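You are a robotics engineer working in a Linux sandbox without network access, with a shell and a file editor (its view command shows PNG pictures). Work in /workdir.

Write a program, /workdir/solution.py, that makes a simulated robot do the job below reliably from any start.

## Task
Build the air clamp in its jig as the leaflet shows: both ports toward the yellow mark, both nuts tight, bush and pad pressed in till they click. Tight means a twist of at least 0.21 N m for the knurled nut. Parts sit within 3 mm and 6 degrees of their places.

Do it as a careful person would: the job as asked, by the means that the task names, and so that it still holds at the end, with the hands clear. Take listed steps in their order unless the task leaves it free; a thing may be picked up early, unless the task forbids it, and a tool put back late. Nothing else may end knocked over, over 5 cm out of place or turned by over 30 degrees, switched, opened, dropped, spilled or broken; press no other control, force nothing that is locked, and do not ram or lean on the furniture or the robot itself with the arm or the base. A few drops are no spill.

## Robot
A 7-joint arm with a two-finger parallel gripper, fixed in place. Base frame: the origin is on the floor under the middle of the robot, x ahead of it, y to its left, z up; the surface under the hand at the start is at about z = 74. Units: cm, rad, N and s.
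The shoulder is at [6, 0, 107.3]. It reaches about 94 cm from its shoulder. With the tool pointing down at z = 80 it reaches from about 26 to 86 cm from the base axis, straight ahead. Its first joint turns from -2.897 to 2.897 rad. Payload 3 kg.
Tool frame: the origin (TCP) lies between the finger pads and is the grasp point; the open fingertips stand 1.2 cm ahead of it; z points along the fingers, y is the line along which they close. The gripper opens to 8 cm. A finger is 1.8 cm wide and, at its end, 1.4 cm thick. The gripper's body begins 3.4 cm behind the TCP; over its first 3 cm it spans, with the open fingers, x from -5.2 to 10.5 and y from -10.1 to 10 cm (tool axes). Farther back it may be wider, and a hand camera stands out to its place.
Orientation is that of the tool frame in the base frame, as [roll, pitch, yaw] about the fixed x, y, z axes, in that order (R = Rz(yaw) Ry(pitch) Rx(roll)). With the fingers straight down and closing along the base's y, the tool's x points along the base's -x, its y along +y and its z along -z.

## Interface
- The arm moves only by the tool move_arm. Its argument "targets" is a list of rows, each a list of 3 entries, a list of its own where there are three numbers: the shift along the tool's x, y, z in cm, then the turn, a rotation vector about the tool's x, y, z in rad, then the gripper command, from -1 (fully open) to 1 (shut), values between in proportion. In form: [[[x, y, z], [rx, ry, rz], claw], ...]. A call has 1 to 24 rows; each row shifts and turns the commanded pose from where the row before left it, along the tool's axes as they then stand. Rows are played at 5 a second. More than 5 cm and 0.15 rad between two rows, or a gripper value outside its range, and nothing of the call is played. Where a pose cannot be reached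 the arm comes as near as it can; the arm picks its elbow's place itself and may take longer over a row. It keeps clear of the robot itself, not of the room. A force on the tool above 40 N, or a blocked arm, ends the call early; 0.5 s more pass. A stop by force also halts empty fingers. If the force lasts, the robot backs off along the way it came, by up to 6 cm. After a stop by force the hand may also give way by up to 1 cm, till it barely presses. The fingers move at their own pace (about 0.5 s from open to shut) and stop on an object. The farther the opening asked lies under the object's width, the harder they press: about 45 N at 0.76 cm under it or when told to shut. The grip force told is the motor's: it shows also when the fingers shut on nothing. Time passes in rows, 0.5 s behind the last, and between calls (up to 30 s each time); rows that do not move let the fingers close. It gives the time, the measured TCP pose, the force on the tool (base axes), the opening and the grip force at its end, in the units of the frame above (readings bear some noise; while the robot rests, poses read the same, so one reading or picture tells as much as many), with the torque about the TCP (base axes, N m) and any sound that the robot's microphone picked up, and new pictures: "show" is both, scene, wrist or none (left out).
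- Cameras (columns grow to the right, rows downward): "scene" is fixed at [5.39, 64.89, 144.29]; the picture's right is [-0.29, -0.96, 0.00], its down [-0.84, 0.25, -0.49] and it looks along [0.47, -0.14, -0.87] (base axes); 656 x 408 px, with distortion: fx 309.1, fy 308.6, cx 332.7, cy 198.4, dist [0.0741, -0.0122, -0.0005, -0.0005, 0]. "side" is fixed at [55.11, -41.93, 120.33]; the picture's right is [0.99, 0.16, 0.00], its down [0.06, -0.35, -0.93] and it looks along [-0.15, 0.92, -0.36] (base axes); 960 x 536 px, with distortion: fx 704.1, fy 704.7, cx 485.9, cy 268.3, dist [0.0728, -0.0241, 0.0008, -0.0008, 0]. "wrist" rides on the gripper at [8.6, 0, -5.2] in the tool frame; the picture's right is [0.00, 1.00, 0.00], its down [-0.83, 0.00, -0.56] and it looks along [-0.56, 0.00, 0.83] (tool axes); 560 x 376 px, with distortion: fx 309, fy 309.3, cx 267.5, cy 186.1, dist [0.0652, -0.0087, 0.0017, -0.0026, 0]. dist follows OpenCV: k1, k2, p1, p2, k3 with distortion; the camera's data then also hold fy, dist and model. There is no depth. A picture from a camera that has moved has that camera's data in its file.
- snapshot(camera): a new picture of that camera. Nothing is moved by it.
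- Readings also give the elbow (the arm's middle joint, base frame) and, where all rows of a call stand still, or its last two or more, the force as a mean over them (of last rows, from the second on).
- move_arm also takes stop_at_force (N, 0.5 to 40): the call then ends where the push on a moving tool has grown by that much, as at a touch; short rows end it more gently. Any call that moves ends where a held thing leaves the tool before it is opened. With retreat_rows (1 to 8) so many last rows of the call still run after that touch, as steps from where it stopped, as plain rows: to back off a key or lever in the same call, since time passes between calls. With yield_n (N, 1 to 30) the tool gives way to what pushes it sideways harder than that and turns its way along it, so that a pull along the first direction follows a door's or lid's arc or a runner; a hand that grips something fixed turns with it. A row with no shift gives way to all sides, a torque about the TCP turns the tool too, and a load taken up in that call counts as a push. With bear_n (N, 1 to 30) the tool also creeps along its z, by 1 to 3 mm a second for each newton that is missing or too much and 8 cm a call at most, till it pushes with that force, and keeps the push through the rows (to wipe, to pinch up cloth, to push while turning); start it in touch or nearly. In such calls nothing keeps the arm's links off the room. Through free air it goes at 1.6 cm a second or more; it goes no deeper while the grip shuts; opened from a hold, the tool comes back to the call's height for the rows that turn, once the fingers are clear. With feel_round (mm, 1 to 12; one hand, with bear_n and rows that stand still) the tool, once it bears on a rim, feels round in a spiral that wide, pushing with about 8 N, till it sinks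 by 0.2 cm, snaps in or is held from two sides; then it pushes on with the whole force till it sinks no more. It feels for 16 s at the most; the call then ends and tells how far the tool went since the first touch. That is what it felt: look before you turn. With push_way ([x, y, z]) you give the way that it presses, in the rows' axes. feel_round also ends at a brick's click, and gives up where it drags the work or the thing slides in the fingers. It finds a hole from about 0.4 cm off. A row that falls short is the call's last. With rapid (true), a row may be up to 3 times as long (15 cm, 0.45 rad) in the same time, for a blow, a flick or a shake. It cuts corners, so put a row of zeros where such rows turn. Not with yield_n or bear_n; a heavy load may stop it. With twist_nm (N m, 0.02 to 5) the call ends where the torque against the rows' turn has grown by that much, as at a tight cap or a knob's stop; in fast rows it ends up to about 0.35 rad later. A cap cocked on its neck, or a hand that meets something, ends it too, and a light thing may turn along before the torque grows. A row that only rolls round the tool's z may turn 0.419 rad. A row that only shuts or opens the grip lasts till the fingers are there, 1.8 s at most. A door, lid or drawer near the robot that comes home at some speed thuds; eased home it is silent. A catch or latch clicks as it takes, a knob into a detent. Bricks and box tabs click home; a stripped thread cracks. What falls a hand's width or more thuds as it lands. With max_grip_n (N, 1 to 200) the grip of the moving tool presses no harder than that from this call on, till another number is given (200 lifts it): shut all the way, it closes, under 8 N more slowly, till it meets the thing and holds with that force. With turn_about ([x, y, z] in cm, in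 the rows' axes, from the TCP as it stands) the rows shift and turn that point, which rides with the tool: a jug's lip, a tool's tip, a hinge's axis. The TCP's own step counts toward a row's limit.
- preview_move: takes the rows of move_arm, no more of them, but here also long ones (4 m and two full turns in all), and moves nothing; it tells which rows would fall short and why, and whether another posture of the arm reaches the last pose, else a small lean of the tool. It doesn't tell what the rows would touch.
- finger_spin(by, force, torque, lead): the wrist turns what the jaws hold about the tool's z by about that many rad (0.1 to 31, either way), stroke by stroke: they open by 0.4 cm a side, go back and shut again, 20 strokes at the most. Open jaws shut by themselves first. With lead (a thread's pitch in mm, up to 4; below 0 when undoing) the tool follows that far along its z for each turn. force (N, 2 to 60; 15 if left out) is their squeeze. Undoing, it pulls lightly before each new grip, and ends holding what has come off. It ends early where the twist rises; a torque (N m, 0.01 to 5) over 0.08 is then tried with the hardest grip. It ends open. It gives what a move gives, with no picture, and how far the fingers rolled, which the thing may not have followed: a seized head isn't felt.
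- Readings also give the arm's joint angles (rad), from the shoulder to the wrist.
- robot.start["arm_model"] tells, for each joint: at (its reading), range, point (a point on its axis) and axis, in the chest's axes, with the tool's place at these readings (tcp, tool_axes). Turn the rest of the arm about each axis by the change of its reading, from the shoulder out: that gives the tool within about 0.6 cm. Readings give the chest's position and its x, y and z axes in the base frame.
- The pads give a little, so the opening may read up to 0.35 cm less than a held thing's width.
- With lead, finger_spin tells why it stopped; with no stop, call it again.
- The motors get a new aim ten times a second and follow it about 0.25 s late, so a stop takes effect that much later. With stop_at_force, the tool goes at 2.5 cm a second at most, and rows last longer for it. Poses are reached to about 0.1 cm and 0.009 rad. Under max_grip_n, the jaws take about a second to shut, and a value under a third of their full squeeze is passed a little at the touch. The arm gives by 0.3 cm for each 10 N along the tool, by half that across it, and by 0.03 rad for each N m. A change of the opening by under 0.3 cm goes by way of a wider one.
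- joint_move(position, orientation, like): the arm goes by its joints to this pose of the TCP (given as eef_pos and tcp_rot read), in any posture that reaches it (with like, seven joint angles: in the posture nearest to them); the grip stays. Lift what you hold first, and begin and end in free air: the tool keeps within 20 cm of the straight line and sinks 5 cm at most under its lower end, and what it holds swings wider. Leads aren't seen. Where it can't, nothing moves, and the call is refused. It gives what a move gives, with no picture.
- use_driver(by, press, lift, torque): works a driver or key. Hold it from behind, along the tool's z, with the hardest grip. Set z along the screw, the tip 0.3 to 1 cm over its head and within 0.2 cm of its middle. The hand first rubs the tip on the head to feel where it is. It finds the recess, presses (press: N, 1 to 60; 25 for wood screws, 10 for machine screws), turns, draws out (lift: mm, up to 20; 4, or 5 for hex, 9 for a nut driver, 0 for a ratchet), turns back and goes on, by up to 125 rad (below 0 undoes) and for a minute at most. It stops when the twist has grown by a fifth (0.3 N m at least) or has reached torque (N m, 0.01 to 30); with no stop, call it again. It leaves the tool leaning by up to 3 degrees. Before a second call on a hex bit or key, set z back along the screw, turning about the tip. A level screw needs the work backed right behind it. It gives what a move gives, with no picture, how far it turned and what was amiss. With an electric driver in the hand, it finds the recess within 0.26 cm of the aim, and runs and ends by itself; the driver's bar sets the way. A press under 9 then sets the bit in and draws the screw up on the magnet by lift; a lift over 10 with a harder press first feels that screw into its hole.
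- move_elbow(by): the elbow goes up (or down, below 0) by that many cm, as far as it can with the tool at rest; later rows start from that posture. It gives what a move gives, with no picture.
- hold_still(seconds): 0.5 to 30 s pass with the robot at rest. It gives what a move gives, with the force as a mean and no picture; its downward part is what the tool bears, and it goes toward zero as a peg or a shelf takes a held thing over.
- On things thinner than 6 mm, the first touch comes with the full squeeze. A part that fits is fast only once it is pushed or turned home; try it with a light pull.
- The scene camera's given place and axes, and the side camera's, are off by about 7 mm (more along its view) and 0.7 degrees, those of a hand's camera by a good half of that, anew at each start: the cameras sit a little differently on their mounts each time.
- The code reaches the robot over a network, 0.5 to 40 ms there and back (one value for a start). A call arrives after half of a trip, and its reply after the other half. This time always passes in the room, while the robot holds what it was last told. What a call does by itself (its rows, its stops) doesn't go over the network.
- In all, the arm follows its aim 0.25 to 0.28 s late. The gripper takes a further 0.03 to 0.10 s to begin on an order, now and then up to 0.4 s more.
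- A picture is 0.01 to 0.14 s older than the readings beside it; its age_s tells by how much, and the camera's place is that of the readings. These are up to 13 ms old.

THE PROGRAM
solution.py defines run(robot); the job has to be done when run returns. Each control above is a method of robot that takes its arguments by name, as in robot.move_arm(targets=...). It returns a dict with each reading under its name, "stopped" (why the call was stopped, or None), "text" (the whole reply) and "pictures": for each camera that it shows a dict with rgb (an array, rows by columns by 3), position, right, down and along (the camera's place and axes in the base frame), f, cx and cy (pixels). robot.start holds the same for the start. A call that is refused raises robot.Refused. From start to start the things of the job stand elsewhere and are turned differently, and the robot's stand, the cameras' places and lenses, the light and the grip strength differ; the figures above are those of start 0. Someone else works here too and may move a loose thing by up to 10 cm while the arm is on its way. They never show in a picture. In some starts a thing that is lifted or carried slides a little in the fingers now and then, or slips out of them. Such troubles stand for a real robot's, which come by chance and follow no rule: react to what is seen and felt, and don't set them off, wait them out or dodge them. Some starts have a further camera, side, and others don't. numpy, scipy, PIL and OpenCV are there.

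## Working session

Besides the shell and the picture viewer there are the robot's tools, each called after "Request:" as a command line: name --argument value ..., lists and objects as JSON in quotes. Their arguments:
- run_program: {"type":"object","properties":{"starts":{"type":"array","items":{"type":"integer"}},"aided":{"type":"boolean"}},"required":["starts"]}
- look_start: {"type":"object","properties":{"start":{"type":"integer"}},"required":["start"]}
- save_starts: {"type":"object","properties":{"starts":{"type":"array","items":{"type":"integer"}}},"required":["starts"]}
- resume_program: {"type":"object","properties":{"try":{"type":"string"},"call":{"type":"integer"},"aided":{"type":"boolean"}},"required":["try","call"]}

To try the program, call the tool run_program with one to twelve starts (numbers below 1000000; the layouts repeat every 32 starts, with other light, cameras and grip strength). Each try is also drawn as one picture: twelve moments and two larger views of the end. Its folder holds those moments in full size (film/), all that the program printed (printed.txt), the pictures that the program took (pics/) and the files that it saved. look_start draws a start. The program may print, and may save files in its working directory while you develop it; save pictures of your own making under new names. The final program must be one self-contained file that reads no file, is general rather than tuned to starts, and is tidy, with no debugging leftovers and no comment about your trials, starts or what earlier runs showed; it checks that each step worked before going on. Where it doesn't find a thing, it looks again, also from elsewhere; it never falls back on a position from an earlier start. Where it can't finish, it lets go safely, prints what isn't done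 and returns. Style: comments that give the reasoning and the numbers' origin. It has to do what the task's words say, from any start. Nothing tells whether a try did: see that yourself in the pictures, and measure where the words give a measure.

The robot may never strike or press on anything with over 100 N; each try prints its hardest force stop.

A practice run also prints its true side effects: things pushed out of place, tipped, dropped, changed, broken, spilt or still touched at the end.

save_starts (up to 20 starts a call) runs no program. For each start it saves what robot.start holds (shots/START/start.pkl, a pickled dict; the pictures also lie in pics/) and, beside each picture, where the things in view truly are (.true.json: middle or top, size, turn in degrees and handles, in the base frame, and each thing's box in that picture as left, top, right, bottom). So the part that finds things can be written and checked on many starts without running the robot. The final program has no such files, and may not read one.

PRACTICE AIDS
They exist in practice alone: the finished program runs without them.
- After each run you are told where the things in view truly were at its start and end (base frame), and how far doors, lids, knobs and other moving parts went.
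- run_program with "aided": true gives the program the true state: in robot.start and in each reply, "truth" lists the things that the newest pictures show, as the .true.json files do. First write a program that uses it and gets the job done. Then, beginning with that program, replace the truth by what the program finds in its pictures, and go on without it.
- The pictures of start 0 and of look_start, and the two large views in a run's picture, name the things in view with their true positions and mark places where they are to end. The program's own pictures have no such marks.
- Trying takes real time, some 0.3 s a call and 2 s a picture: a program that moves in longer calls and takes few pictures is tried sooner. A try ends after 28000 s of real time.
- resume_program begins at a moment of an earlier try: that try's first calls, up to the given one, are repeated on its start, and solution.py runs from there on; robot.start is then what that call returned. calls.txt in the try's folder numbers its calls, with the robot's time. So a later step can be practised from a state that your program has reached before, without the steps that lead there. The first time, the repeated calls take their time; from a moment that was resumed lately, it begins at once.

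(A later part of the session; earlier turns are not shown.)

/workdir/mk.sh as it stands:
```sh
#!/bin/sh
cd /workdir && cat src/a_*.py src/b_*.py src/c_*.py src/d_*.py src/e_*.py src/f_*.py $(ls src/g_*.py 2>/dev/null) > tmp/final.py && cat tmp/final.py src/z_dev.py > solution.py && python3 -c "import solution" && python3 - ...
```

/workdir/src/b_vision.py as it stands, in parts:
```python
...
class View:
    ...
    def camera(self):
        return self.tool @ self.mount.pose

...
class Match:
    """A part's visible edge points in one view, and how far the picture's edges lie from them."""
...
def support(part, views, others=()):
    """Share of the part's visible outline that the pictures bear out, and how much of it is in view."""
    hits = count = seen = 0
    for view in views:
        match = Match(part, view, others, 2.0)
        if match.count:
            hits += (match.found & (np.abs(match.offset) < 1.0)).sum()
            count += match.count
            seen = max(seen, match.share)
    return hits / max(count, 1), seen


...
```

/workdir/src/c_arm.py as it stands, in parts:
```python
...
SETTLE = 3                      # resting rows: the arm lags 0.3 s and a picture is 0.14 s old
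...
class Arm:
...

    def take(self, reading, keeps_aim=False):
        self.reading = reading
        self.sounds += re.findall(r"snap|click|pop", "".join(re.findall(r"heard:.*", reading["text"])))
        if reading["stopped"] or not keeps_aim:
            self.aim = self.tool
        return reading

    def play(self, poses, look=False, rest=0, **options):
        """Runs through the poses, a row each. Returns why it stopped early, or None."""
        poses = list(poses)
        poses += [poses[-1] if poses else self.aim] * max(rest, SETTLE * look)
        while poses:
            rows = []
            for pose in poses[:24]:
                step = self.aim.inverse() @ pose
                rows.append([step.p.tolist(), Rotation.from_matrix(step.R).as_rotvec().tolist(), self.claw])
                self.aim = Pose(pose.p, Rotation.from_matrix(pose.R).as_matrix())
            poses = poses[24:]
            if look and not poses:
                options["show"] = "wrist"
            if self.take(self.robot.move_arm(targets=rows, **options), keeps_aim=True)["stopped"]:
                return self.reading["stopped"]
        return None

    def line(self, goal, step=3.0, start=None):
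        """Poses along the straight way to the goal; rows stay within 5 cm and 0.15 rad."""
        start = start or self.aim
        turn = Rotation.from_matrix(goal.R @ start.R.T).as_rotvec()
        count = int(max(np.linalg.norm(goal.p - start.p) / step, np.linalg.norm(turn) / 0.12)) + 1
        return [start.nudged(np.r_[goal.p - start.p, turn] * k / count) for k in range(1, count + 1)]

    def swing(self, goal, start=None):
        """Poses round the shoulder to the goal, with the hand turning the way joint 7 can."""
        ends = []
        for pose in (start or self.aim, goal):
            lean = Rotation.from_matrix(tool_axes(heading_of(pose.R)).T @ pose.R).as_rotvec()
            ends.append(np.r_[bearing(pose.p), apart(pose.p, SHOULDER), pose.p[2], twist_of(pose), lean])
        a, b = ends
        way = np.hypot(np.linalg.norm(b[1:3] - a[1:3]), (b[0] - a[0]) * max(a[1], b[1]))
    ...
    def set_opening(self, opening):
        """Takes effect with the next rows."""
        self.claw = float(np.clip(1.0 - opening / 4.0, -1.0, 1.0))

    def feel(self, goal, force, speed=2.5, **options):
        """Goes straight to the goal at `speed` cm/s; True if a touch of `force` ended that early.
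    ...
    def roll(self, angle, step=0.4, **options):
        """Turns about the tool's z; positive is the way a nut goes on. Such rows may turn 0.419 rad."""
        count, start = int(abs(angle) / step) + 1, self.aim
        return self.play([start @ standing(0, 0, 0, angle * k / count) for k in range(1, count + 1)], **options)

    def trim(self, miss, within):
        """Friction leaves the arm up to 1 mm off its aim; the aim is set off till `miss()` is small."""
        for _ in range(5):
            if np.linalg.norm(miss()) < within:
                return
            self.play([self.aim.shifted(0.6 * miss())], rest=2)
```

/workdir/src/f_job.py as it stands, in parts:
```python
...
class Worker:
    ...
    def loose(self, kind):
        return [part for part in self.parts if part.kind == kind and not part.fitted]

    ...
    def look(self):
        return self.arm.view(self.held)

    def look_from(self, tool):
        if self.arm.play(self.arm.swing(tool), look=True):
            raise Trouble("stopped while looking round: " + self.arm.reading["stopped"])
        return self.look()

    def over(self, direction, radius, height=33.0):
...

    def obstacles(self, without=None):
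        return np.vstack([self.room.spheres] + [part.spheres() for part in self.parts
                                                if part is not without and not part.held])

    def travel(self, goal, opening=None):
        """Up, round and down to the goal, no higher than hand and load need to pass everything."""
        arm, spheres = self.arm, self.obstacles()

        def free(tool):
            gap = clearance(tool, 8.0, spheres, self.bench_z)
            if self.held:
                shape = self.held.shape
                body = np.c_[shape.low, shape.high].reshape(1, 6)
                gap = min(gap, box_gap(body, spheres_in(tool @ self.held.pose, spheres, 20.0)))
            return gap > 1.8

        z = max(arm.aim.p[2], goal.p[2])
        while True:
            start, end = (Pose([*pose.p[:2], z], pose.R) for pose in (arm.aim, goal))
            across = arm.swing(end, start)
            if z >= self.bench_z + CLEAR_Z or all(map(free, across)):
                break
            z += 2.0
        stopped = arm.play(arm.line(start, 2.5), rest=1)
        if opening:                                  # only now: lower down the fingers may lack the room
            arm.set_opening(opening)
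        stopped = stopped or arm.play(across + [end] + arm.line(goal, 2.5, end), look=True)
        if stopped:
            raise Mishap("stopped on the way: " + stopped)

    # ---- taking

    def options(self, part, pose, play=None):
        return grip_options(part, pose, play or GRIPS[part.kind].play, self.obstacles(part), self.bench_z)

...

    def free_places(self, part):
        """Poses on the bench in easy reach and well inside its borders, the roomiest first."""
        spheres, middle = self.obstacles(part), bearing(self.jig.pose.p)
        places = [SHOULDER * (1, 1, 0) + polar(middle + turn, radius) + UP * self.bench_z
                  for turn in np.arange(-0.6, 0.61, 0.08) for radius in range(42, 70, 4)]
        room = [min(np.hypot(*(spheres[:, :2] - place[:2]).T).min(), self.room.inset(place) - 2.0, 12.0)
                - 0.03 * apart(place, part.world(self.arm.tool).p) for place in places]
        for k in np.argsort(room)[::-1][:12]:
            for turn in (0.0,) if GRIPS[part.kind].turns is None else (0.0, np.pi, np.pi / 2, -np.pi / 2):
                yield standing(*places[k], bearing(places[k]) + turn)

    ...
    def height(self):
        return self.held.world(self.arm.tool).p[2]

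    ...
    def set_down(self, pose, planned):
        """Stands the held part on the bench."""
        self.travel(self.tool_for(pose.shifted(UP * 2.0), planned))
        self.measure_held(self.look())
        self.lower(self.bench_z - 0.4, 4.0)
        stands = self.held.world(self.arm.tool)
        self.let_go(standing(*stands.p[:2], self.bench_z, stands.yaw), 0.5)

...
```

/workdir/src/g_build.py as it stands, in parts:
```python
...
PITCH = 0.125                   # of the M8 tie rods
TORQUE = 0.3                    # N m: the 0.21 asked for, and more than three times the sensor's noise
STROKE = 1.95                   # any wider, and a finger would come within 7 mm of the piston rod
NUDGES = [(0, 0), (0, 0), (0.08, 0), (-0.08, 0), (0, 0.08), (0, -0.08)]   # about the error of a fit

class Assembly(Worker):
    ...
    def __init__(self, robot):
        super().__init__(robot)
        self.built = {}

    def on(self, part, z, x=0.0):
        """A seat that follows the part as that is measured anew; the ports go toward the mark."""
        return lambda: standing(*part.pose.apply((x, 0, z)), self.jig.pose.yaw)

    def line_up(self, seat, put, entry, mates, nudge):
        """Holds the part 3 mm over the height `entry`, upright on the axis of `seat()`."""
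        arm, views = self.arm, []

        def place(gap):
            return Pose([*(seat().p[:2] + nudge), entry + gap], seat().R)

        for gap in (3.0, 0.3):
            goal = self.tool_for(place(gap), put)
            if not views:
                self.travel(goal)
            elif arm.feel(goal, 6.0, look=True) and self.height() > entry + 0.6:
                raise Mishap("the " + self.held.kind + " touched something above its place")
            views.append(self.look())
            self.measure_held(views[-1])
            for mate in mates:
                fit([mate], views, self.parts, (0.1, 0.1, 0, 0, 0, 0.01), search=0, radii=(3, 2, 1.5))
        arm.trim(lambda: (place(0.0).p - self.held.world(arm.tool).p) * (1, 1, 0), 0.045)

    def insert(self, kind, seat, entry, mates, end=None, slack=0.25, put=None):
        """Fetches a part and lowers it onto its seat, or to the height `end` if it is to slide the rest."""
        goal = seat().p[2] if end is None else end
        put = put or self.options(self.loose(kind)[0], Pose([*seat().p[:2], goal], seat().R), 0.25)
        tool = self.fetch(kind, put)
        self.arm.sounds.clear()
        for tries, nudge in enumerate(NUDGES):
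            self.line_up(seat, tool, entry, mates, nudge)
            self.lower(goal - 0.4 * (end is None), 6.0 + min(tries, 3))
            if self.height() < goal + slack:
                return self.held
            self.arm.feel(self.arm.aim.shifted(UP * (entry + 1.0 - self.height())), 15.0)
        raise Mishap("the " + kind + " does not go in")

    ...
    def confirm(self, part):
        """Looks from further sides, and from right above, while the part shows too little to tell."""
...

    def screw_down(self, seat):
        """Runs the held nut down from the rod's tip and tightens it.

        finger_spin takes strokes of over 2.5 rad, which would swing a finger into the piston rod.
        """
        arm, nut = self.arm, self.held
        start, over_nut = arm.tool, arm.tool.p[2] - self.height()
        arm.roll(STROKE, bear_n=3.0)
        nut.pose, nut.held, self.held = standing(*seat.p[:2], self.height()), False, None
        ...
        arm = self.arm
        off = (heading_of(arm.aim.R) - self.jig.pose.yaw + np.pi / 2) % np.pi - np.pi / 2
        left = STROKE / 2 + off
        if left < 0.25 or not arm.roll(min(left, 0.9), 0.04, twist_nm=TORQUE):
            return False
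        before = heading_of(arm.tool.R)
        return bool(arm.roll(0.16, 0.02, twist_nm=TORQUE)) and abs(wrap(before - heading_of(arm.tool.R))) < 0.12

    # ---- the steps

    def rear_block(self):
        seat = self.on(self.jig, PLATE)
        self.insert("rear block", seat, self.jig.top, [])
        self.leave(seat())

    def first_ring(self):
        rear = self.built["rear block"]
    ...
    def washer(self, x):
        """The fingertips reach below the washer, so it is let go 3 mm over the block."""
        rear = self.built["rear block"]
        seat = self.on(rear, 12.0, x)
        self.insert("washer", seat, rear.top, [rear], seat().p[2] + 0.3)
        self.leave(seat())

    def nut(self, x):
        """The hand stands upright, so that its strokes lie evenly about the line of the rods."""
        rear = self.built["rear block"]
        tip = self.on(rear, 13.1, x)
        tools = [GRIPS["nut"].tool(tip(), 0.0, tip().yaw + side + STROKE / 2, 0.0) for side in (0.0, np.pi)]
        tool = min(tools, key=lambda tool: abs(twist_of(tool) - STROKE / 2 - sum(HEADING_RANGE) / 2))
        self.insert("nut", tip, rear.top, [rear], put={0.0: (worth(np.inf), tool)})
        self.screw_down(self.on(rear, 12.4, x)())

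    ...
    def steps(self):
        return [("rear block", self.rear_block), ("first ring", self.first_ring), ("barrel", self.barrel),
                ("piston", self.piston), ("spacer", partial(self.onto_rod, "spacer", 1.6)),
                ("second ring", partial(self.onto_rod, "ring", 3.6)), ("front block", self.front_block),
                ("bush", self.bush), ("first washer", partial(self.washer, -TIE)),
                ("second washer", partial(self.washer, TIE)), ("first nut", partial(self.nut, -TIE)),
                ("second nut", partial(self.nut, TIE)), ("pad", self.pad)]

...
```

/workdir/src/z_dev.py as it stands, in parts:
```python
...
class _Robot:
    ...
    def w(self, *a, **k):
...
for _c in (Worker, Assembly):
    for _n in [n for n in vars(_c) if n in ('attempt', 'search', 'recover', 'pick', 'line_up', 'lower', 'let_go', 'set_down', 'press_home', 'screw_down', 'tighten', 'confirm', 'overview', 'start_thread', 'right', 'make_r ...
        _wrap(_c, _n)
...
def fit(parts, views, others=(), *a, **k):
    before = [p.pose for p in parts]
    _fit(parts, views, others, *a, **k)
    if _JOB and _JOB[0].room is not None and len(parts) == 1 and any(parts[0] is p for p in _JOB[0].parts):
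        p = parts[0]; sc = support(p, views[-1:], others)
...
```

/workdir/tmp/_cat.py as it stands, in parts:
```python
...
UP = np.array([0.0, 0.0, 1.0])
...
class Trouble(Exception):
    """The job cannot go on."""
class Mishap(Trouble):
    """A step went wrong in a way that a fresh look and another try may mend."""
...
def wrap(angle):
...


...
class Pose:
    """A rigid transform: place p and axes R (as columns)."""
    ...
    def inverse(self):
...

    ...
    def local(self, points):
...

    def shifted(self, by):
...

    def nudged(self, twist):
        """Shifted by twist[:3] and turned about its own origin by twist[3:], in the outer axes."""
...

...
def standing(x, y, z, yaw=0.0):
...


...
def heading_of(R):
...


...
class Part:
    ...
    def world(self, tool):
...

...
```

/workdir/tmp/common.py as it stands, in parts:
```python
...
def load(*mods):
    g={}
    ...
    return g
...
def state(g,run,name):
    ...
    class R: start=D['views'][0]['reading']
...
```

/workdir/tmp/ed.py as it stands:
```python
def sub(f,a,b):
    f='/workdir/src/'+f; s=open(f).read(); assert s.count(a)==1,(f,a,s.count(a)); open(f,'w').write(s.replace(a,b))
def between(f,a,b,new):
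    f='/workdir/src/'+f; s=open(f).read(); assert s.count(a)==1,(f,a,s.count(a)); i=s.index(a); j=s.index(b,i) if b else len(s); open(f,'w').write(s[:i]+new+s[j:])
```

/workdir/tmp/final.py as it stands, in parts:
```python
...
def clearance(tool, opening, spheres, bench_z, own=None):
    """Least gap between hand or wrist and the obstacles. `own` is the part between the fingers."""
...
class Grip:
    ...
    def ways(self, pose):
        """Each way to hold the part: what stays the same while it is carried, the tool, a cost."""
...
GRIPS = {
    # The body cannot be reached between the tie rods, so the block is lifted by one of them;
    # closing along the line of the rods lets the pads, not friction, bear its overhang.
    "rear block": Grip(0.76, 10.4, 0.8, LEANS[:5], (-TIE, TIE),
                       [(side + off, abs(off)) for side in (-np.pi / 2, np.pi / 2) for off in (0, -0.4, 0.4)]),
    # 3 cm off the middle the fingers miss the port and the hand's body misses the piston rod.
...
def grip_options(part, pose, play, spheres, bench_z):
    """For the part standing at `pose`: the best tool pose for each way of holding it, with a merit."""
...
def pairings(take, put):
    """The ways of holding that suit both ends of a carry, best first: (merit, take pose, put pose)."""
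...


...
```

```bash
cd /workdir/tmp && python3 - <<'E'
from ed import *
between('c_arm.py','    def take(self','    def line(self','''    def play(self, poses, look=False, rest=0, **options):
        """Runs through the poses, a row each. Returns why it stopped early, or None."""
        poses = list(poses)
        poses += [poses[-1] if poses else self.aim] * max(rest, SETTLE * look)
        while poses:
            rows, first = [], self.aim
            for pose in poses[:24]:
                step = self.aim.inverse() @ pose
                rows.append([step.p.tolist(), Rotation.from_matrix(step.R).as_rotvec().tolist(), self.claw])
                self.aim = Pose(pose.p, Rotation.from_matrix(pose.R).as_matrix())
            poses = poses[24:]
            if look and not poses:
                options["show"] = "wrist"
            self.reading = self.robot.move_arm(targets=rows, **options)
            heard = "".join(re.findall(r"heard:.*", self.reading["text"]))
            self.sounds += re.findall(r"snap|click|pop", heard)
            stopped, way = self.reading["stopped"], self.aim.p - first.p
            if stopped and "row's line" in stopped and way.any():      # the robot tells where its aim is now
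                self.aim = Pose(first.p + way * ((self.tool.p - first.p) @ way) / (way @ way), self.aim.R)
            elif stopped:
                self.aim = self.tool
            if stopped:
                return stopped
        return None

    def reckon(self):
        """Rows are relative, so `aim` drifts on long ways. At rest in free air it is drawn to the tool."""
        turn = Rotation.from_matrix(self.tool.R @ self.aim.R.T).as_rotvec()
        self.aim = self.aim.nudged(np.r_[0.7 * (self.tool.p - self.aim.p), 0.4 * turn])

''')
sub('c_arm.py','0.6 * miss()','0.7 * miss()')
sub('b_vision.py','''        match = Match(part, view, others, 2.0)
        if match.count:
            hits += (match.found & (np.abs(match.offset) < 1.0)).sum()
''','''        # One pixel may be off, or at close range the 0.7 mm that the outlines are good to.
        slack = np.clip(0.07 * view.focal[0] / np.linalg.norm(part.world(view.tool).p - view.camera.p), 1.0, 2.0)
        match = Match(part, view, others, slack + 1.0)
        if match.count:
            hits += (match.found & (np.abs(match.offset) < slack)).sum()
''')
sub('f_job.py','''            raise Trouble("stopped while looking round: " + self.arm.reading["stopped"])
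''','''            raise Trouble("stopped while looking round: " + self.arm.reading["stopped"])
        self.arm.reckon()
''')
sub('f_job.py','''            raise Mishap("stopped on the way: " + stopped)
''','''            raise Mishap("stopped on the way: " + stopped)
        arm.reckon()
''')
between('f_job.py','    def obstacles(','    def travel(','''    def obstacles(self, without=()):
        """Spheres on everything that stands. The hand comes from above, so it cannot go under an overhang."""
        found = [self.room.spheres]
        for part in self.parts:
            if not part.held and part not in without:
                drops = np.arange(0.0, max(part.pose.p[2] - self.bench_z, 0.1), 2.5)
                found += [part.spheres(part.pose.shifted(-UP * drop)) for drop in drops]
        return np.vstack(found)

''')
between('f_job.py','    def options(','    def free_places','''    def options(self, part, pose, play=None, without=()):
        spheres = self.obstacles([part, *without])
        return grip_options(part, pose, play or GRIPS[part.kind].play, spheres, self.bench_z)

    def make_room(self, part, pose, play=None):
        """The ways to hold the part at `pose`; loose parts that leave it none are first moved aside."""
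        options = self.options(part, pose, play)
        if options:
            return options
        movable = [other for other in self.parts if other.kind in GRIPS and not (other.fitted or other is part)]
        tools = [tool for _, tool in sorted(self.options(part, pose, play, movable).values(), key=lambda o: -o[0])]
        if not tools:
            raise Trouble("there is no room for the hand at the " + part.kind)

        def gap(tool, other, there):
            return clearance(tool, GRIPS[part.kind].width + 1.6, other.spheres(there), -np.inf)

        tool = min(tools, key=lambda tool: sum(gap(tool, other, other.pose) < 0.5 for other in movable))
        for other in movable:
            if gap(tool, other, other.pose) < 0.5:
                self.restage(other, lambda there, _: gap(tool, other, there) > 2.5)
        return self.options(part, pose, play)

    def restage(self, part, suits):
        """Carries a part to the roomiest place for which suits(pose, ways to hold it there) holds."""
        take = self.options(part, part.pose)
        for pose in self.free_places(part):
            there = self.options(part, pose)
            pairs = pairings(take, there)
            if pairs and suits(pose, there):
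                self.pick(part, pairs[0][1])
                return self.set_down(pose, pairs[0][2])
        raise Trouble("there is no place to put the " + part.kind)

    def fetch(self, kind, put):
        """Takes a loose part in one of the ways that `put` offers; returns the tool pose for putting it.

        Where no way of holding it suits both places, it is first set down somewhere roomier.
        """
        for _ in range(3):
            takes = [(part, self.options(part, part.pose)) for part in self.loose(kind)]
            choices = [(*pair, part) for part, take in takes for pair in pairings(take, put)[:1]]
            if choices:
                _, take, tool, part = max(choices, key=lambda choice: choice[0])
                self.pick(part, take)
                return tool
            part, take = max(takes, key=lambda entry: len(entry[1]))
            if take:
                self.restage(part, lambda _, there: any(there[key][0] > put[key][0] - 0.3 for key in put if key in there))
            else:
                self.make_room(part, part.pose)
        raise Trouble("there is no way to carry the " + kind)

''')
sub('f_job.py','spheres, middle = self.obstacles(part), ','spheres, middle = self.obstacles([part]), ')
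sub('f_job.py','''        for k in np.argsort(room)[::-1][:12]:
''','''        for k in np.argsort(room)[::-1][:40]:
''')
sub('g_build.py','put = put or self.options(self.loose(kind)[0]','put = put or self.make_room(self.loose(kind)[0]')
sub('g_build.py','(1, 1, 0), 0.045)','(1, 1, 0), 0.055)')
between('g_build.py','    def screw_down(','    # ---- the steps','''    def stroke(self, nut, angle, step, torque):
        """From open fingers at the nut: grips, turns, opens and turns back.

        finger_spin is of no use here: its strokes of over 2.5 rad swing a finger into the piston rod.
        Returns how far the nut was turned, and whether the torque stopped it.
        """
        arm, start = self.arm, self.arm.aim
        arm.claw = 1.0
        arm.play([start, start, start.shifted(-0.06 * UP)])          # 2 N keep it on the thread
        if arm.opening < GRIPS["nut"].width - 0.5:
            raise Trouble("a nut has come off its rod")
        before = heading_of(arm.tool.R)
        stopped = arm.roll(angle, step, twist_nm=torque)
        turned = wrap(before - heading_of(arm.tool.R))
        nut.pose.p[2] -= PITCH * turned / (2 * np.pi)
        return turned, bool(stopped)

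    def turn_back(self, nut, look=False):
        """Opens the fingers, follows the nut down and turns the hand back for the next stroke."""
        arm, start = self.arm, self.wrenches[nut]
        arm.set_opening(GRIPS["nut"].width + 0.8)
        arm.play([arm.aim, Pose(nut.pose.p + start.p, arm.aim.R)])
        arm.roll(wrap(heading_of(arm.aim.R) - heading_of(start.R)), look=look)

    def run_down(self, seat):
        """Starts the held nut on its thread and runs it down to just short of the washer."""
        arm, nut = self.arm, self.held
        nut.pose, nut.held, self.held = standing(*seat.p[:2], self.height()), False, None
        self.wrenches[nut] = Pose(arm.tool.p - nut.pose.p, arm.aim.R)
        arm.roll(STROKE, bear_n=3.0)
        for count in range(32):                      # 17 strokes do it if the thread catches at once
            self.turn_back(nut, look=count % 2 == 0)
            if count % 2 == 0:
                view, expected = self.look(), nut.pose.p[2]
                fit([nut], [view], self.parts, (0, 0, 0.2, 0, 0, 0), search=0, radii=(4, 3, 2, 1.5))
                if support(nut, [view], self.parts)[0] < 0.25:
                    self.parts.remove(nut)
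                    raise Mishap("the nut has come off the rod")
                if abs(nut.pose.p[2] - expected) < 0.05:             # averaging beats one picture's 0.2 mm
                    nut.pose.p[2] = (nut.pose.p[2] + 2 * expected) / 3
            left = (nut.pose.p[2] - seat.p[2] - SHORT) / PITCH * 2 * np.pi
            if left < 0.3:
                break
            if self.stroke(nut, min(left, STROKE), 0.4, TORQUE / 2)[1] and left > 3 * STROKE:
                raise Trouble("a nut binds on its thread")
        else:
            raise Trouble("a nut does not run down")
        arm.play(arm.line(arm.aim.shifted(UP * 5.0), 1.0), look=True)
        self.confirm(nut)

    def tighten(self):
        """Goes from nut to nut, a stroke each: one pulled down alone would tip the front block.

        Both are first made snug. They are tight once each meets the full torque straight away.
        """
        arm, nuts = self.arm, [nut for nut in self.wrenches if nut.fitted]
        torque, met = TORQUE / 2, 0
        for visit in range(30):
            nut = nuts[visit % 2]
            start = self.wrenches[nut].shifted(nut.pose.p)
            self.travel(start.shifted(UP * 4.0), GRIPS["nut"].width + 1.0)
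            if arm.feel(start, 6.0, rest=1):
                raise Mishap("the hand touched something on its way to a nut")
            arm.trim(lambda: start.p - arm.tool.p, 0.08)
            # The torque rises by 0.5 N m per rad or more, and a stop takes 0.3 s: so, slowly.
            turned, stopped = self.stroke(nut, STROKE * 0.6, 0.05, torque)
            arm.set_opening(GRIPS["nut"].width + 1.0)
            arm.play([arm.aim] * 2 + arm.line(arm.aim.shifted(UP * 5.0), 1.5))
            met = met + 1 if stopped and (torque < TORQUE or turned < 0.2) else 0
            if met == 2 and torque == TORQUE:
                return
            if met == 2:
                torque, met = TORQUE, 0
        raise Trouble("the nuts do not come tight")

''')
sub('g_build.py','self.screw_down(self.on','self.run_down(self.on')
sub('g_build.py','("pad", self.pad)]','("tightening", self.tighten), ("pad", self.pad)]')
sub('g_build.py','        self.built = {}\n','        self.built = {}\n        self.wrenches = {}                           # for each nut on its rod: the tool, from the nut, as a stroke begins\n')
sub('g_build.py','NUDGES = [','SHORT = 0.08                    # a nut is first run down to this gap: twice the error of its height\nNUDGES = [')
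sub('z_dev.py',"'screw_down', 'tighten'","'run_down', 'restage', 'tighten'")
E
cd .. && ./mk.sh && cd tmp && cat > t23.py <<'E'
from common import *
g=load(*'abcdefg'); globals().update(g)
for run in ('014_start44','014_start46'):
    j=state(g,run,'first ring'); rear=j.built['rear block']; seat=j.on(rear,2.6)()
    J=standing(*j.jig.pose.p[:2],0,j.jig.pose.yaw); t=time.time()
    def pick(part,tool): j.cur=part; print('pick',part.kind,J.local(part.pose.p))
    def sd(pose,tool): j.cur.pose=pose; print('down',J.local(pose.p))
    j.pick=pick; j.set_down=sd
    put=j.make_room(j.loose('ring')[0],seat,0.25); print(list(put)); j.fetch('ring',put); print(time.time()-t)
j=state(g,'014_start45','second washer'); w=j.loose('washer')[0]; t=time.time(); print({k:round(v[0],2) for k,v in j.options(w,w.pose).items()},time.time()-t,len(j.obstacles()))
E
python3 t23.py
```

```text
pick piston [  2.84 -14.    73.98]
down [ 25.34 -12.45  73.98]
[-0.85]
pick ring [-25.27   8.72  73.98]
2.401017427444458
pick barrel [-12.61  -7.33  74.  ]
down [-21.9   -2.23  74.  ]
[-0.85]
pick ring [ -0.85 -18.78  74.  ]
2.376845598220825
{0.0: np.float64(0.61), -0.15: np.float64(0.53), 0.15: np.float64(0.61), -0.3: np.float64(0.52), 0.3: np.float64(0.39)} 1.0935680866241455 4587
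```

Request:
run_program --starts '[44,45,46,47]'

```text
start 44: the program ran to its end; ended at 1249 s after 586 calls; force stops 0; side effects: none; picture: runs/015_start44/film.png
truly, at the start (base frame, cm): rear end block middle [29.2, 43.0, 80.6], turned 90.0 degrees; buffer ring middle [45.2, 66.1, 74.4], turned -59.0 degrees; cylinder barrel middle [40.9, 47.1, 78.0], turned 150.0 degrees; piston rod middle [49.0, 30.2, 80.3], turned -173.0 degrees; stroke spacer middle [51.2, 51.2, 75.0], turned 84.0 degrees; buffer ring middle [44.4, 53.5, 74.4], turned 8.0 degrees; front end block middle [74.2, 28.8, 75.3], turned -130.0 degrees; flat washer middle [57.9, 55.9, 76.0], turned -5.0 degrees; flat washer middle [62.2, 55.5, 76.0], turned -5.0 degrees; rod bush middle [60.9, 26.7, 75.1], turned 85.0 degrees; pressure pad middle [51.7, 23.9, 75.0], turned 86.0 degrees; knurled nut middle [46.1, 42.6, 74.9], turned -20.0 degrees; knurled nut middle [66.1, 32.8, 74.9], turned -8.0 degrees
truly, at the end (base frame, cm): rear end block middle [56.3, 41.5, 81.6], turned -46.0 degrees; buffer ring middle [56.9, 42.1, 78.0], turned -56.0 degrees; cylinder barrel middle [56.9, 42.1, 81.0], turned 134.0 degrees; piston rod middle [56.9, 42.1, 84.7], turned -177.0 degrees; stroke spacer middle [56.9, 42.1, 81.0], turned -161.0 degrees; buffer ring middle [56.9, 42.1, 82.4], turned -14.0 degrees; front end block middle [56.3, 41.5, 85.7], turned -46.0 degrees; flat washer middle [60.0, 38.9, 87.2], turned -19.0 degrees; flat washer middle [53.8, 45.2, 87.2], turned 74.0 degrees; rod bush middle [56.9, 42.1, 86.8], turned 90.0 degrees; pressure pad middle [56.9, 42.1, 91.0], turned 92.0 degrees; knurled nut middle [60.0, 39.0, 88.3], turned 109.0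 degrees; knurled nut middle [53.8, 45.2, 88.3], turned 31.0 degrees; washer holder middle [60.0, 55.7, 75.2], turned -5.0 degrees; leaflet middle [77.8, 63.0, 87.3], turned -50.0 degrees

start 45: the program ran to its end; ended at 1073 s after 479 calls; force stops 0; side effects: none; picture: runs/015_start45/film.png
truly, at the start (base frame, cm): rear end block middle [13.5, 56.1, 80.6], turned -37.0 degrees; buffer ring middle [18.8, 43.0, 74.4], turned 125.0 degrees; cylinder barrel middle [33.2, 60.6, 78.0], turned -134.0 degrees; piston rod middle [39.2, 68.0, 80.3], turned -172.0 degrees; stroke spacer middle [35.9, 39.0, 75.0], turned 149.0 degrees; buffer ring middle [24.7, 40.2, 74.4], turned -177.0 degrees; front end block middle [71.0, 34.0, 75.3], turned -124.0 degrees; flat washer middle [54.8, 53.7, 76.0], turned -26.0 degrees; flat washer middle [58.8, 51.7, 76.0], turned -26.0 degrees; rod bush middle [52.8, 29.6, 75.1], turned -89.0 degrees; pressure pad middle [51.7, 60.3, 75.0], turned 117.0 degrees; knurled nut middle [57.7, 22.0, 74.9], turned 68.0 degrees; knurled nut middle [60.3, 40.5, 74.9], turned -117.0 degrees; washer holder middle [56.8, 52.7, 75.2], turned -26.0 degrees
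truly, at the end (base frame, cm): rear end block middle [45.7, 45.1, 81.6], turned -45.0 degrees; buffer ring middle [46.3, 45.7, 82.4], turned 99.0 degrees; cylinder barrel middle [46.3, 45.6, 81.0], turned -146.0 degrees; piston rod middle [46.4, 45.6, 84.7], turned 164.0 degrees; stroke spacer middle [46.3, 45.7, 81.0], turned 154.0 degrees; buffer ring middle [46.3, 45.6, 78.0], turned -173.0 degrees; front end block middle [45.7, 45.0, 85.7], turned -45.0 degrees; flat washer middle [49.4, 42.5, 87.2], turned -122.0 degrees; flat washer middle [43.2, 48.8, 87.2], turned 82.0 degrees; rod bush middle [46.3, 45.6, 86.8], turned -74.0 degrees; pressure pad middle [46.4, 45.6, 91.0], turned 102.0 degrees; knurled nut middle [43.2, 48.8, 88.3], turned 171.0 degrees; knurled nut middle [49.4, 42.5, 88.3], turned -67.0 degrees; washer holder middle [56.8, 52.7, 75.2], turned -26.0 degrees; leaflet middle [68.7, 65.0, 87.3], turned -48.0 degrees
pad: the pad is not where it was; trying again.

start 46: the program ran to its end; ended at 1038 s after 481 calls; force stops 0; side effects: none; picture: runs/015_start46/film.png
truly, at the start (base frame, cm): rear end block middle [27.0, 64.7, 80.6], turned -131.0 degrees; buffer ring middle [36.0, 29.4, 74.4], turned 66.0 degrees; cylinder barrel middle [35.8, 45.8, 78.0], turned 56.0 degrees; piston rod middle [24.0, 44.2, 80.3], turned 100.0 degrees; stroke spacer middle [65.6, 45.6, 75.0], turned -148.0 degrees; buffer ring middle [52.7, 51.7, 74.4], turned -5.0 degrees; front end block middle [66.8, 17.8, 75.3], turned -112.0 degrees; flat washer middle [58.3, 54.4, 76.0], turned -35.0 degrees; flat washer middle [61.9, 51.9, 76.0], turned -35.0 degrees; rod bush middle [60.8, 26.6, 75.1], turned 92.0 degrees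; pressure pad middle [40.9, 35.3, 75.0], turned 135.0 degrees; knurled nut middle [75.1, 39.5, 74.9], turned 150.0 degrees; knurled nut middle [50.0, 26.7, 74.9], turned 146.0 degrees
truly, at the end (base frame, cm): rear end block middle [49.3, 41.5, 81.6], turned -45.0 degrees; buffer ring middle [49.9, 42.1, 78.0], turned 89.0 degrees; cylinder barrel middle [49.9, 42.1, 81.0], turned 24.0 degrees; piston rod middle [49.9, 42.1, 84.7], turned 74.0 degrees; stroke spacer middle [49.8, 42.1, 81.0], turned -136.0 degrees; buffer ring middle [49.8, 42.1, 82.4], turned -142.0 degrees; front end block middle [49.3, 41.5, 85.7], turned -45.0 degrees; flat washer middle [46.8, 45.2, 87.2], turned -125.0 degrees; flat washer middle [53.0, 39.0, 87.2], turned -9.0 degrees; rod bush middle [49.9, 42.1, 86.8], turned 107.0 degrees; pressure pad middle [49.9, 42.1, 91.0], turned -170.0 degrees; knurled nut middle [53.0, 39.0, 88.3], turned -125.0 degrees; knurled nut middle [46.7, 45.2, 88.3], turned -125.0 degrees; washer holder middle [60.1, 53.1, 75.2], turned -36.0 degrees; leaflet middle [73.6, 62.2, 87.3], turned -41.0 degrees
truly, parts that move: top tool cabinet drawer slides from 0 (shut) to 375 (open) mm: 0 at the start, 0 to 0 on the way, 0 at the end
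spacer: the spacer is not where it was; trying again.

start 47: the program ran to its end; ended at 709 s after 308 calls; force stops 0; side effects: none; picture: runs/015_start47/film.png
truly, at the start (base frame, cm): rear end block middle [50.3, 58.1, 80.6], turned 77.0 degrees; buffer ring middle [41.2, 73.4, 74.4], turned 105.0 degrees; cylinder barrel middle [29.4, 55.9, 78.0], turned -33.0 degrees; piston rod middle [35.4, 61.4, 80.3], turned 88.0 degrees; stroke spacer middle [37.0, 43.2, 75.0], turned -24.0 degrees; buffer ring middle [45.9, 36.7, 74.4], turned 105.0 degrees; front end block middle [69.8, 31.9, 75.3], turned -121.0 degrees; flat washer middle [65.8, 51.4, 76.0], turned -53.0 degrees; flat washer middle [68.4, 47.9, 76.0], turned -53.0 degrees; rod bush middle [44.0, 29.7, 75.1], turned -2.0 degrees; pressure pad middle [61.2, 25.4, 75.0], turned -35.0 degrees; knurled nut middle [66.5, 14.7, 74.9], turned -146.0 degrees; knurled nut middle [50.0, 27.2, 74.9], turned -23.0 degrees
truly, at the end (base frame, cm): rear end block middle [56.3, 41.5, 81.6], turned -45.0 degrees; buffer ring middle [56.9, 42.0, 82.4], turned 72.0 degrees; cylinder barrel middle [56.8, 42.1, 81.0], turned -25.0 degrees; piston rod middle [56.9, 42.1, 84.7], turned 55.0 degrees; stroke spacer middle [56.9, 42.1, 81.0], turned -37.0 degrees; buffer ring middle [56.9, 42.1, 78.0], turned 101.0 degrees; front end block middle [56.3, 41.5, 85.7], turned -45.0 degrees; flat washer middle [53.8, 45.2, 87.2], turned -45.0 degrees; flat washer middle [59.9, 39.0, 87.2], turned -35.0 degrees; rod bush middle [56.9, 42.0, 86.8], turned -27.0 degrees; pressure pad middle [61.2, 25.4, 75.0], turned -35.0 degrees; knurled nut middle [53.8, 45.2, 88.3], turned 80.0 degrees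; knurled nut middle [46.0, 25.8, 75.4], turned 80.0 degrees; washer holder middle [67.1, 49.6, 75.2], turned -54.0 degrees
truly, parts that move: top tool cabinet drawer slides from 0 (shut) to 375 (open) mm: 0 at the start, 0 to 0 on the way, 0 at the end; second tool cabinet drawer slides from 0 (shut) to 375 (open) mm: 0 at the start, 0 to 0 on the way, 0 at the end
first nut: stopped on the way: stopped in row 8: the held thing left the tool; the commanded pose is now the measured one; trying again.
second nut: the nut is not where it was; trying again.
second nut: the nut is not where it was; trying again.
second nut: the fingers missed the nut; trying again.
second nut: the fingers missed the nut; trying again.
Stopped: the fingers missed the nut. Not done: second nut, tightening, pad.
```

```bash
cd /workdir; ls; ls runs | tail -20; wc -l src/*.py; cat mk.sh
```

```text
mk.sh
pics
runs
shots
solution.py
src
start0
tmp
007_start43
008_start32
008_start35
009_start32
009_start35
010_start32
010_start35
011_start32
011_start35
012_start32
012_start35
013_start32
014_start44
014_start45
014_start46
014_start47
015_start44
015_start45
015_start46
015_start47
  295 src/a_geometry.py
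  401 src/b_vision.py
  136 src/c_arm.py
  121 src/d_room.py
   88 src/e_plan.py
  330 src/f_job.py
  267 src/g_build.py
  103 src/z_dev.py
 1741 total
#!/bin/sh
cd /workdir && cat src/a_*.py src/b_*.py src/c_*.py src/d_*.py src/e_*.py src/f_*.py $(ls src/g_*.py 2>/dev/null) > tmp/final.py && cat tmp/final.py src/z_dev.py > solution.py && python3 -c "import solution" && python3 -m pyflakes tmp/final.py 2>/dev/null; true
```

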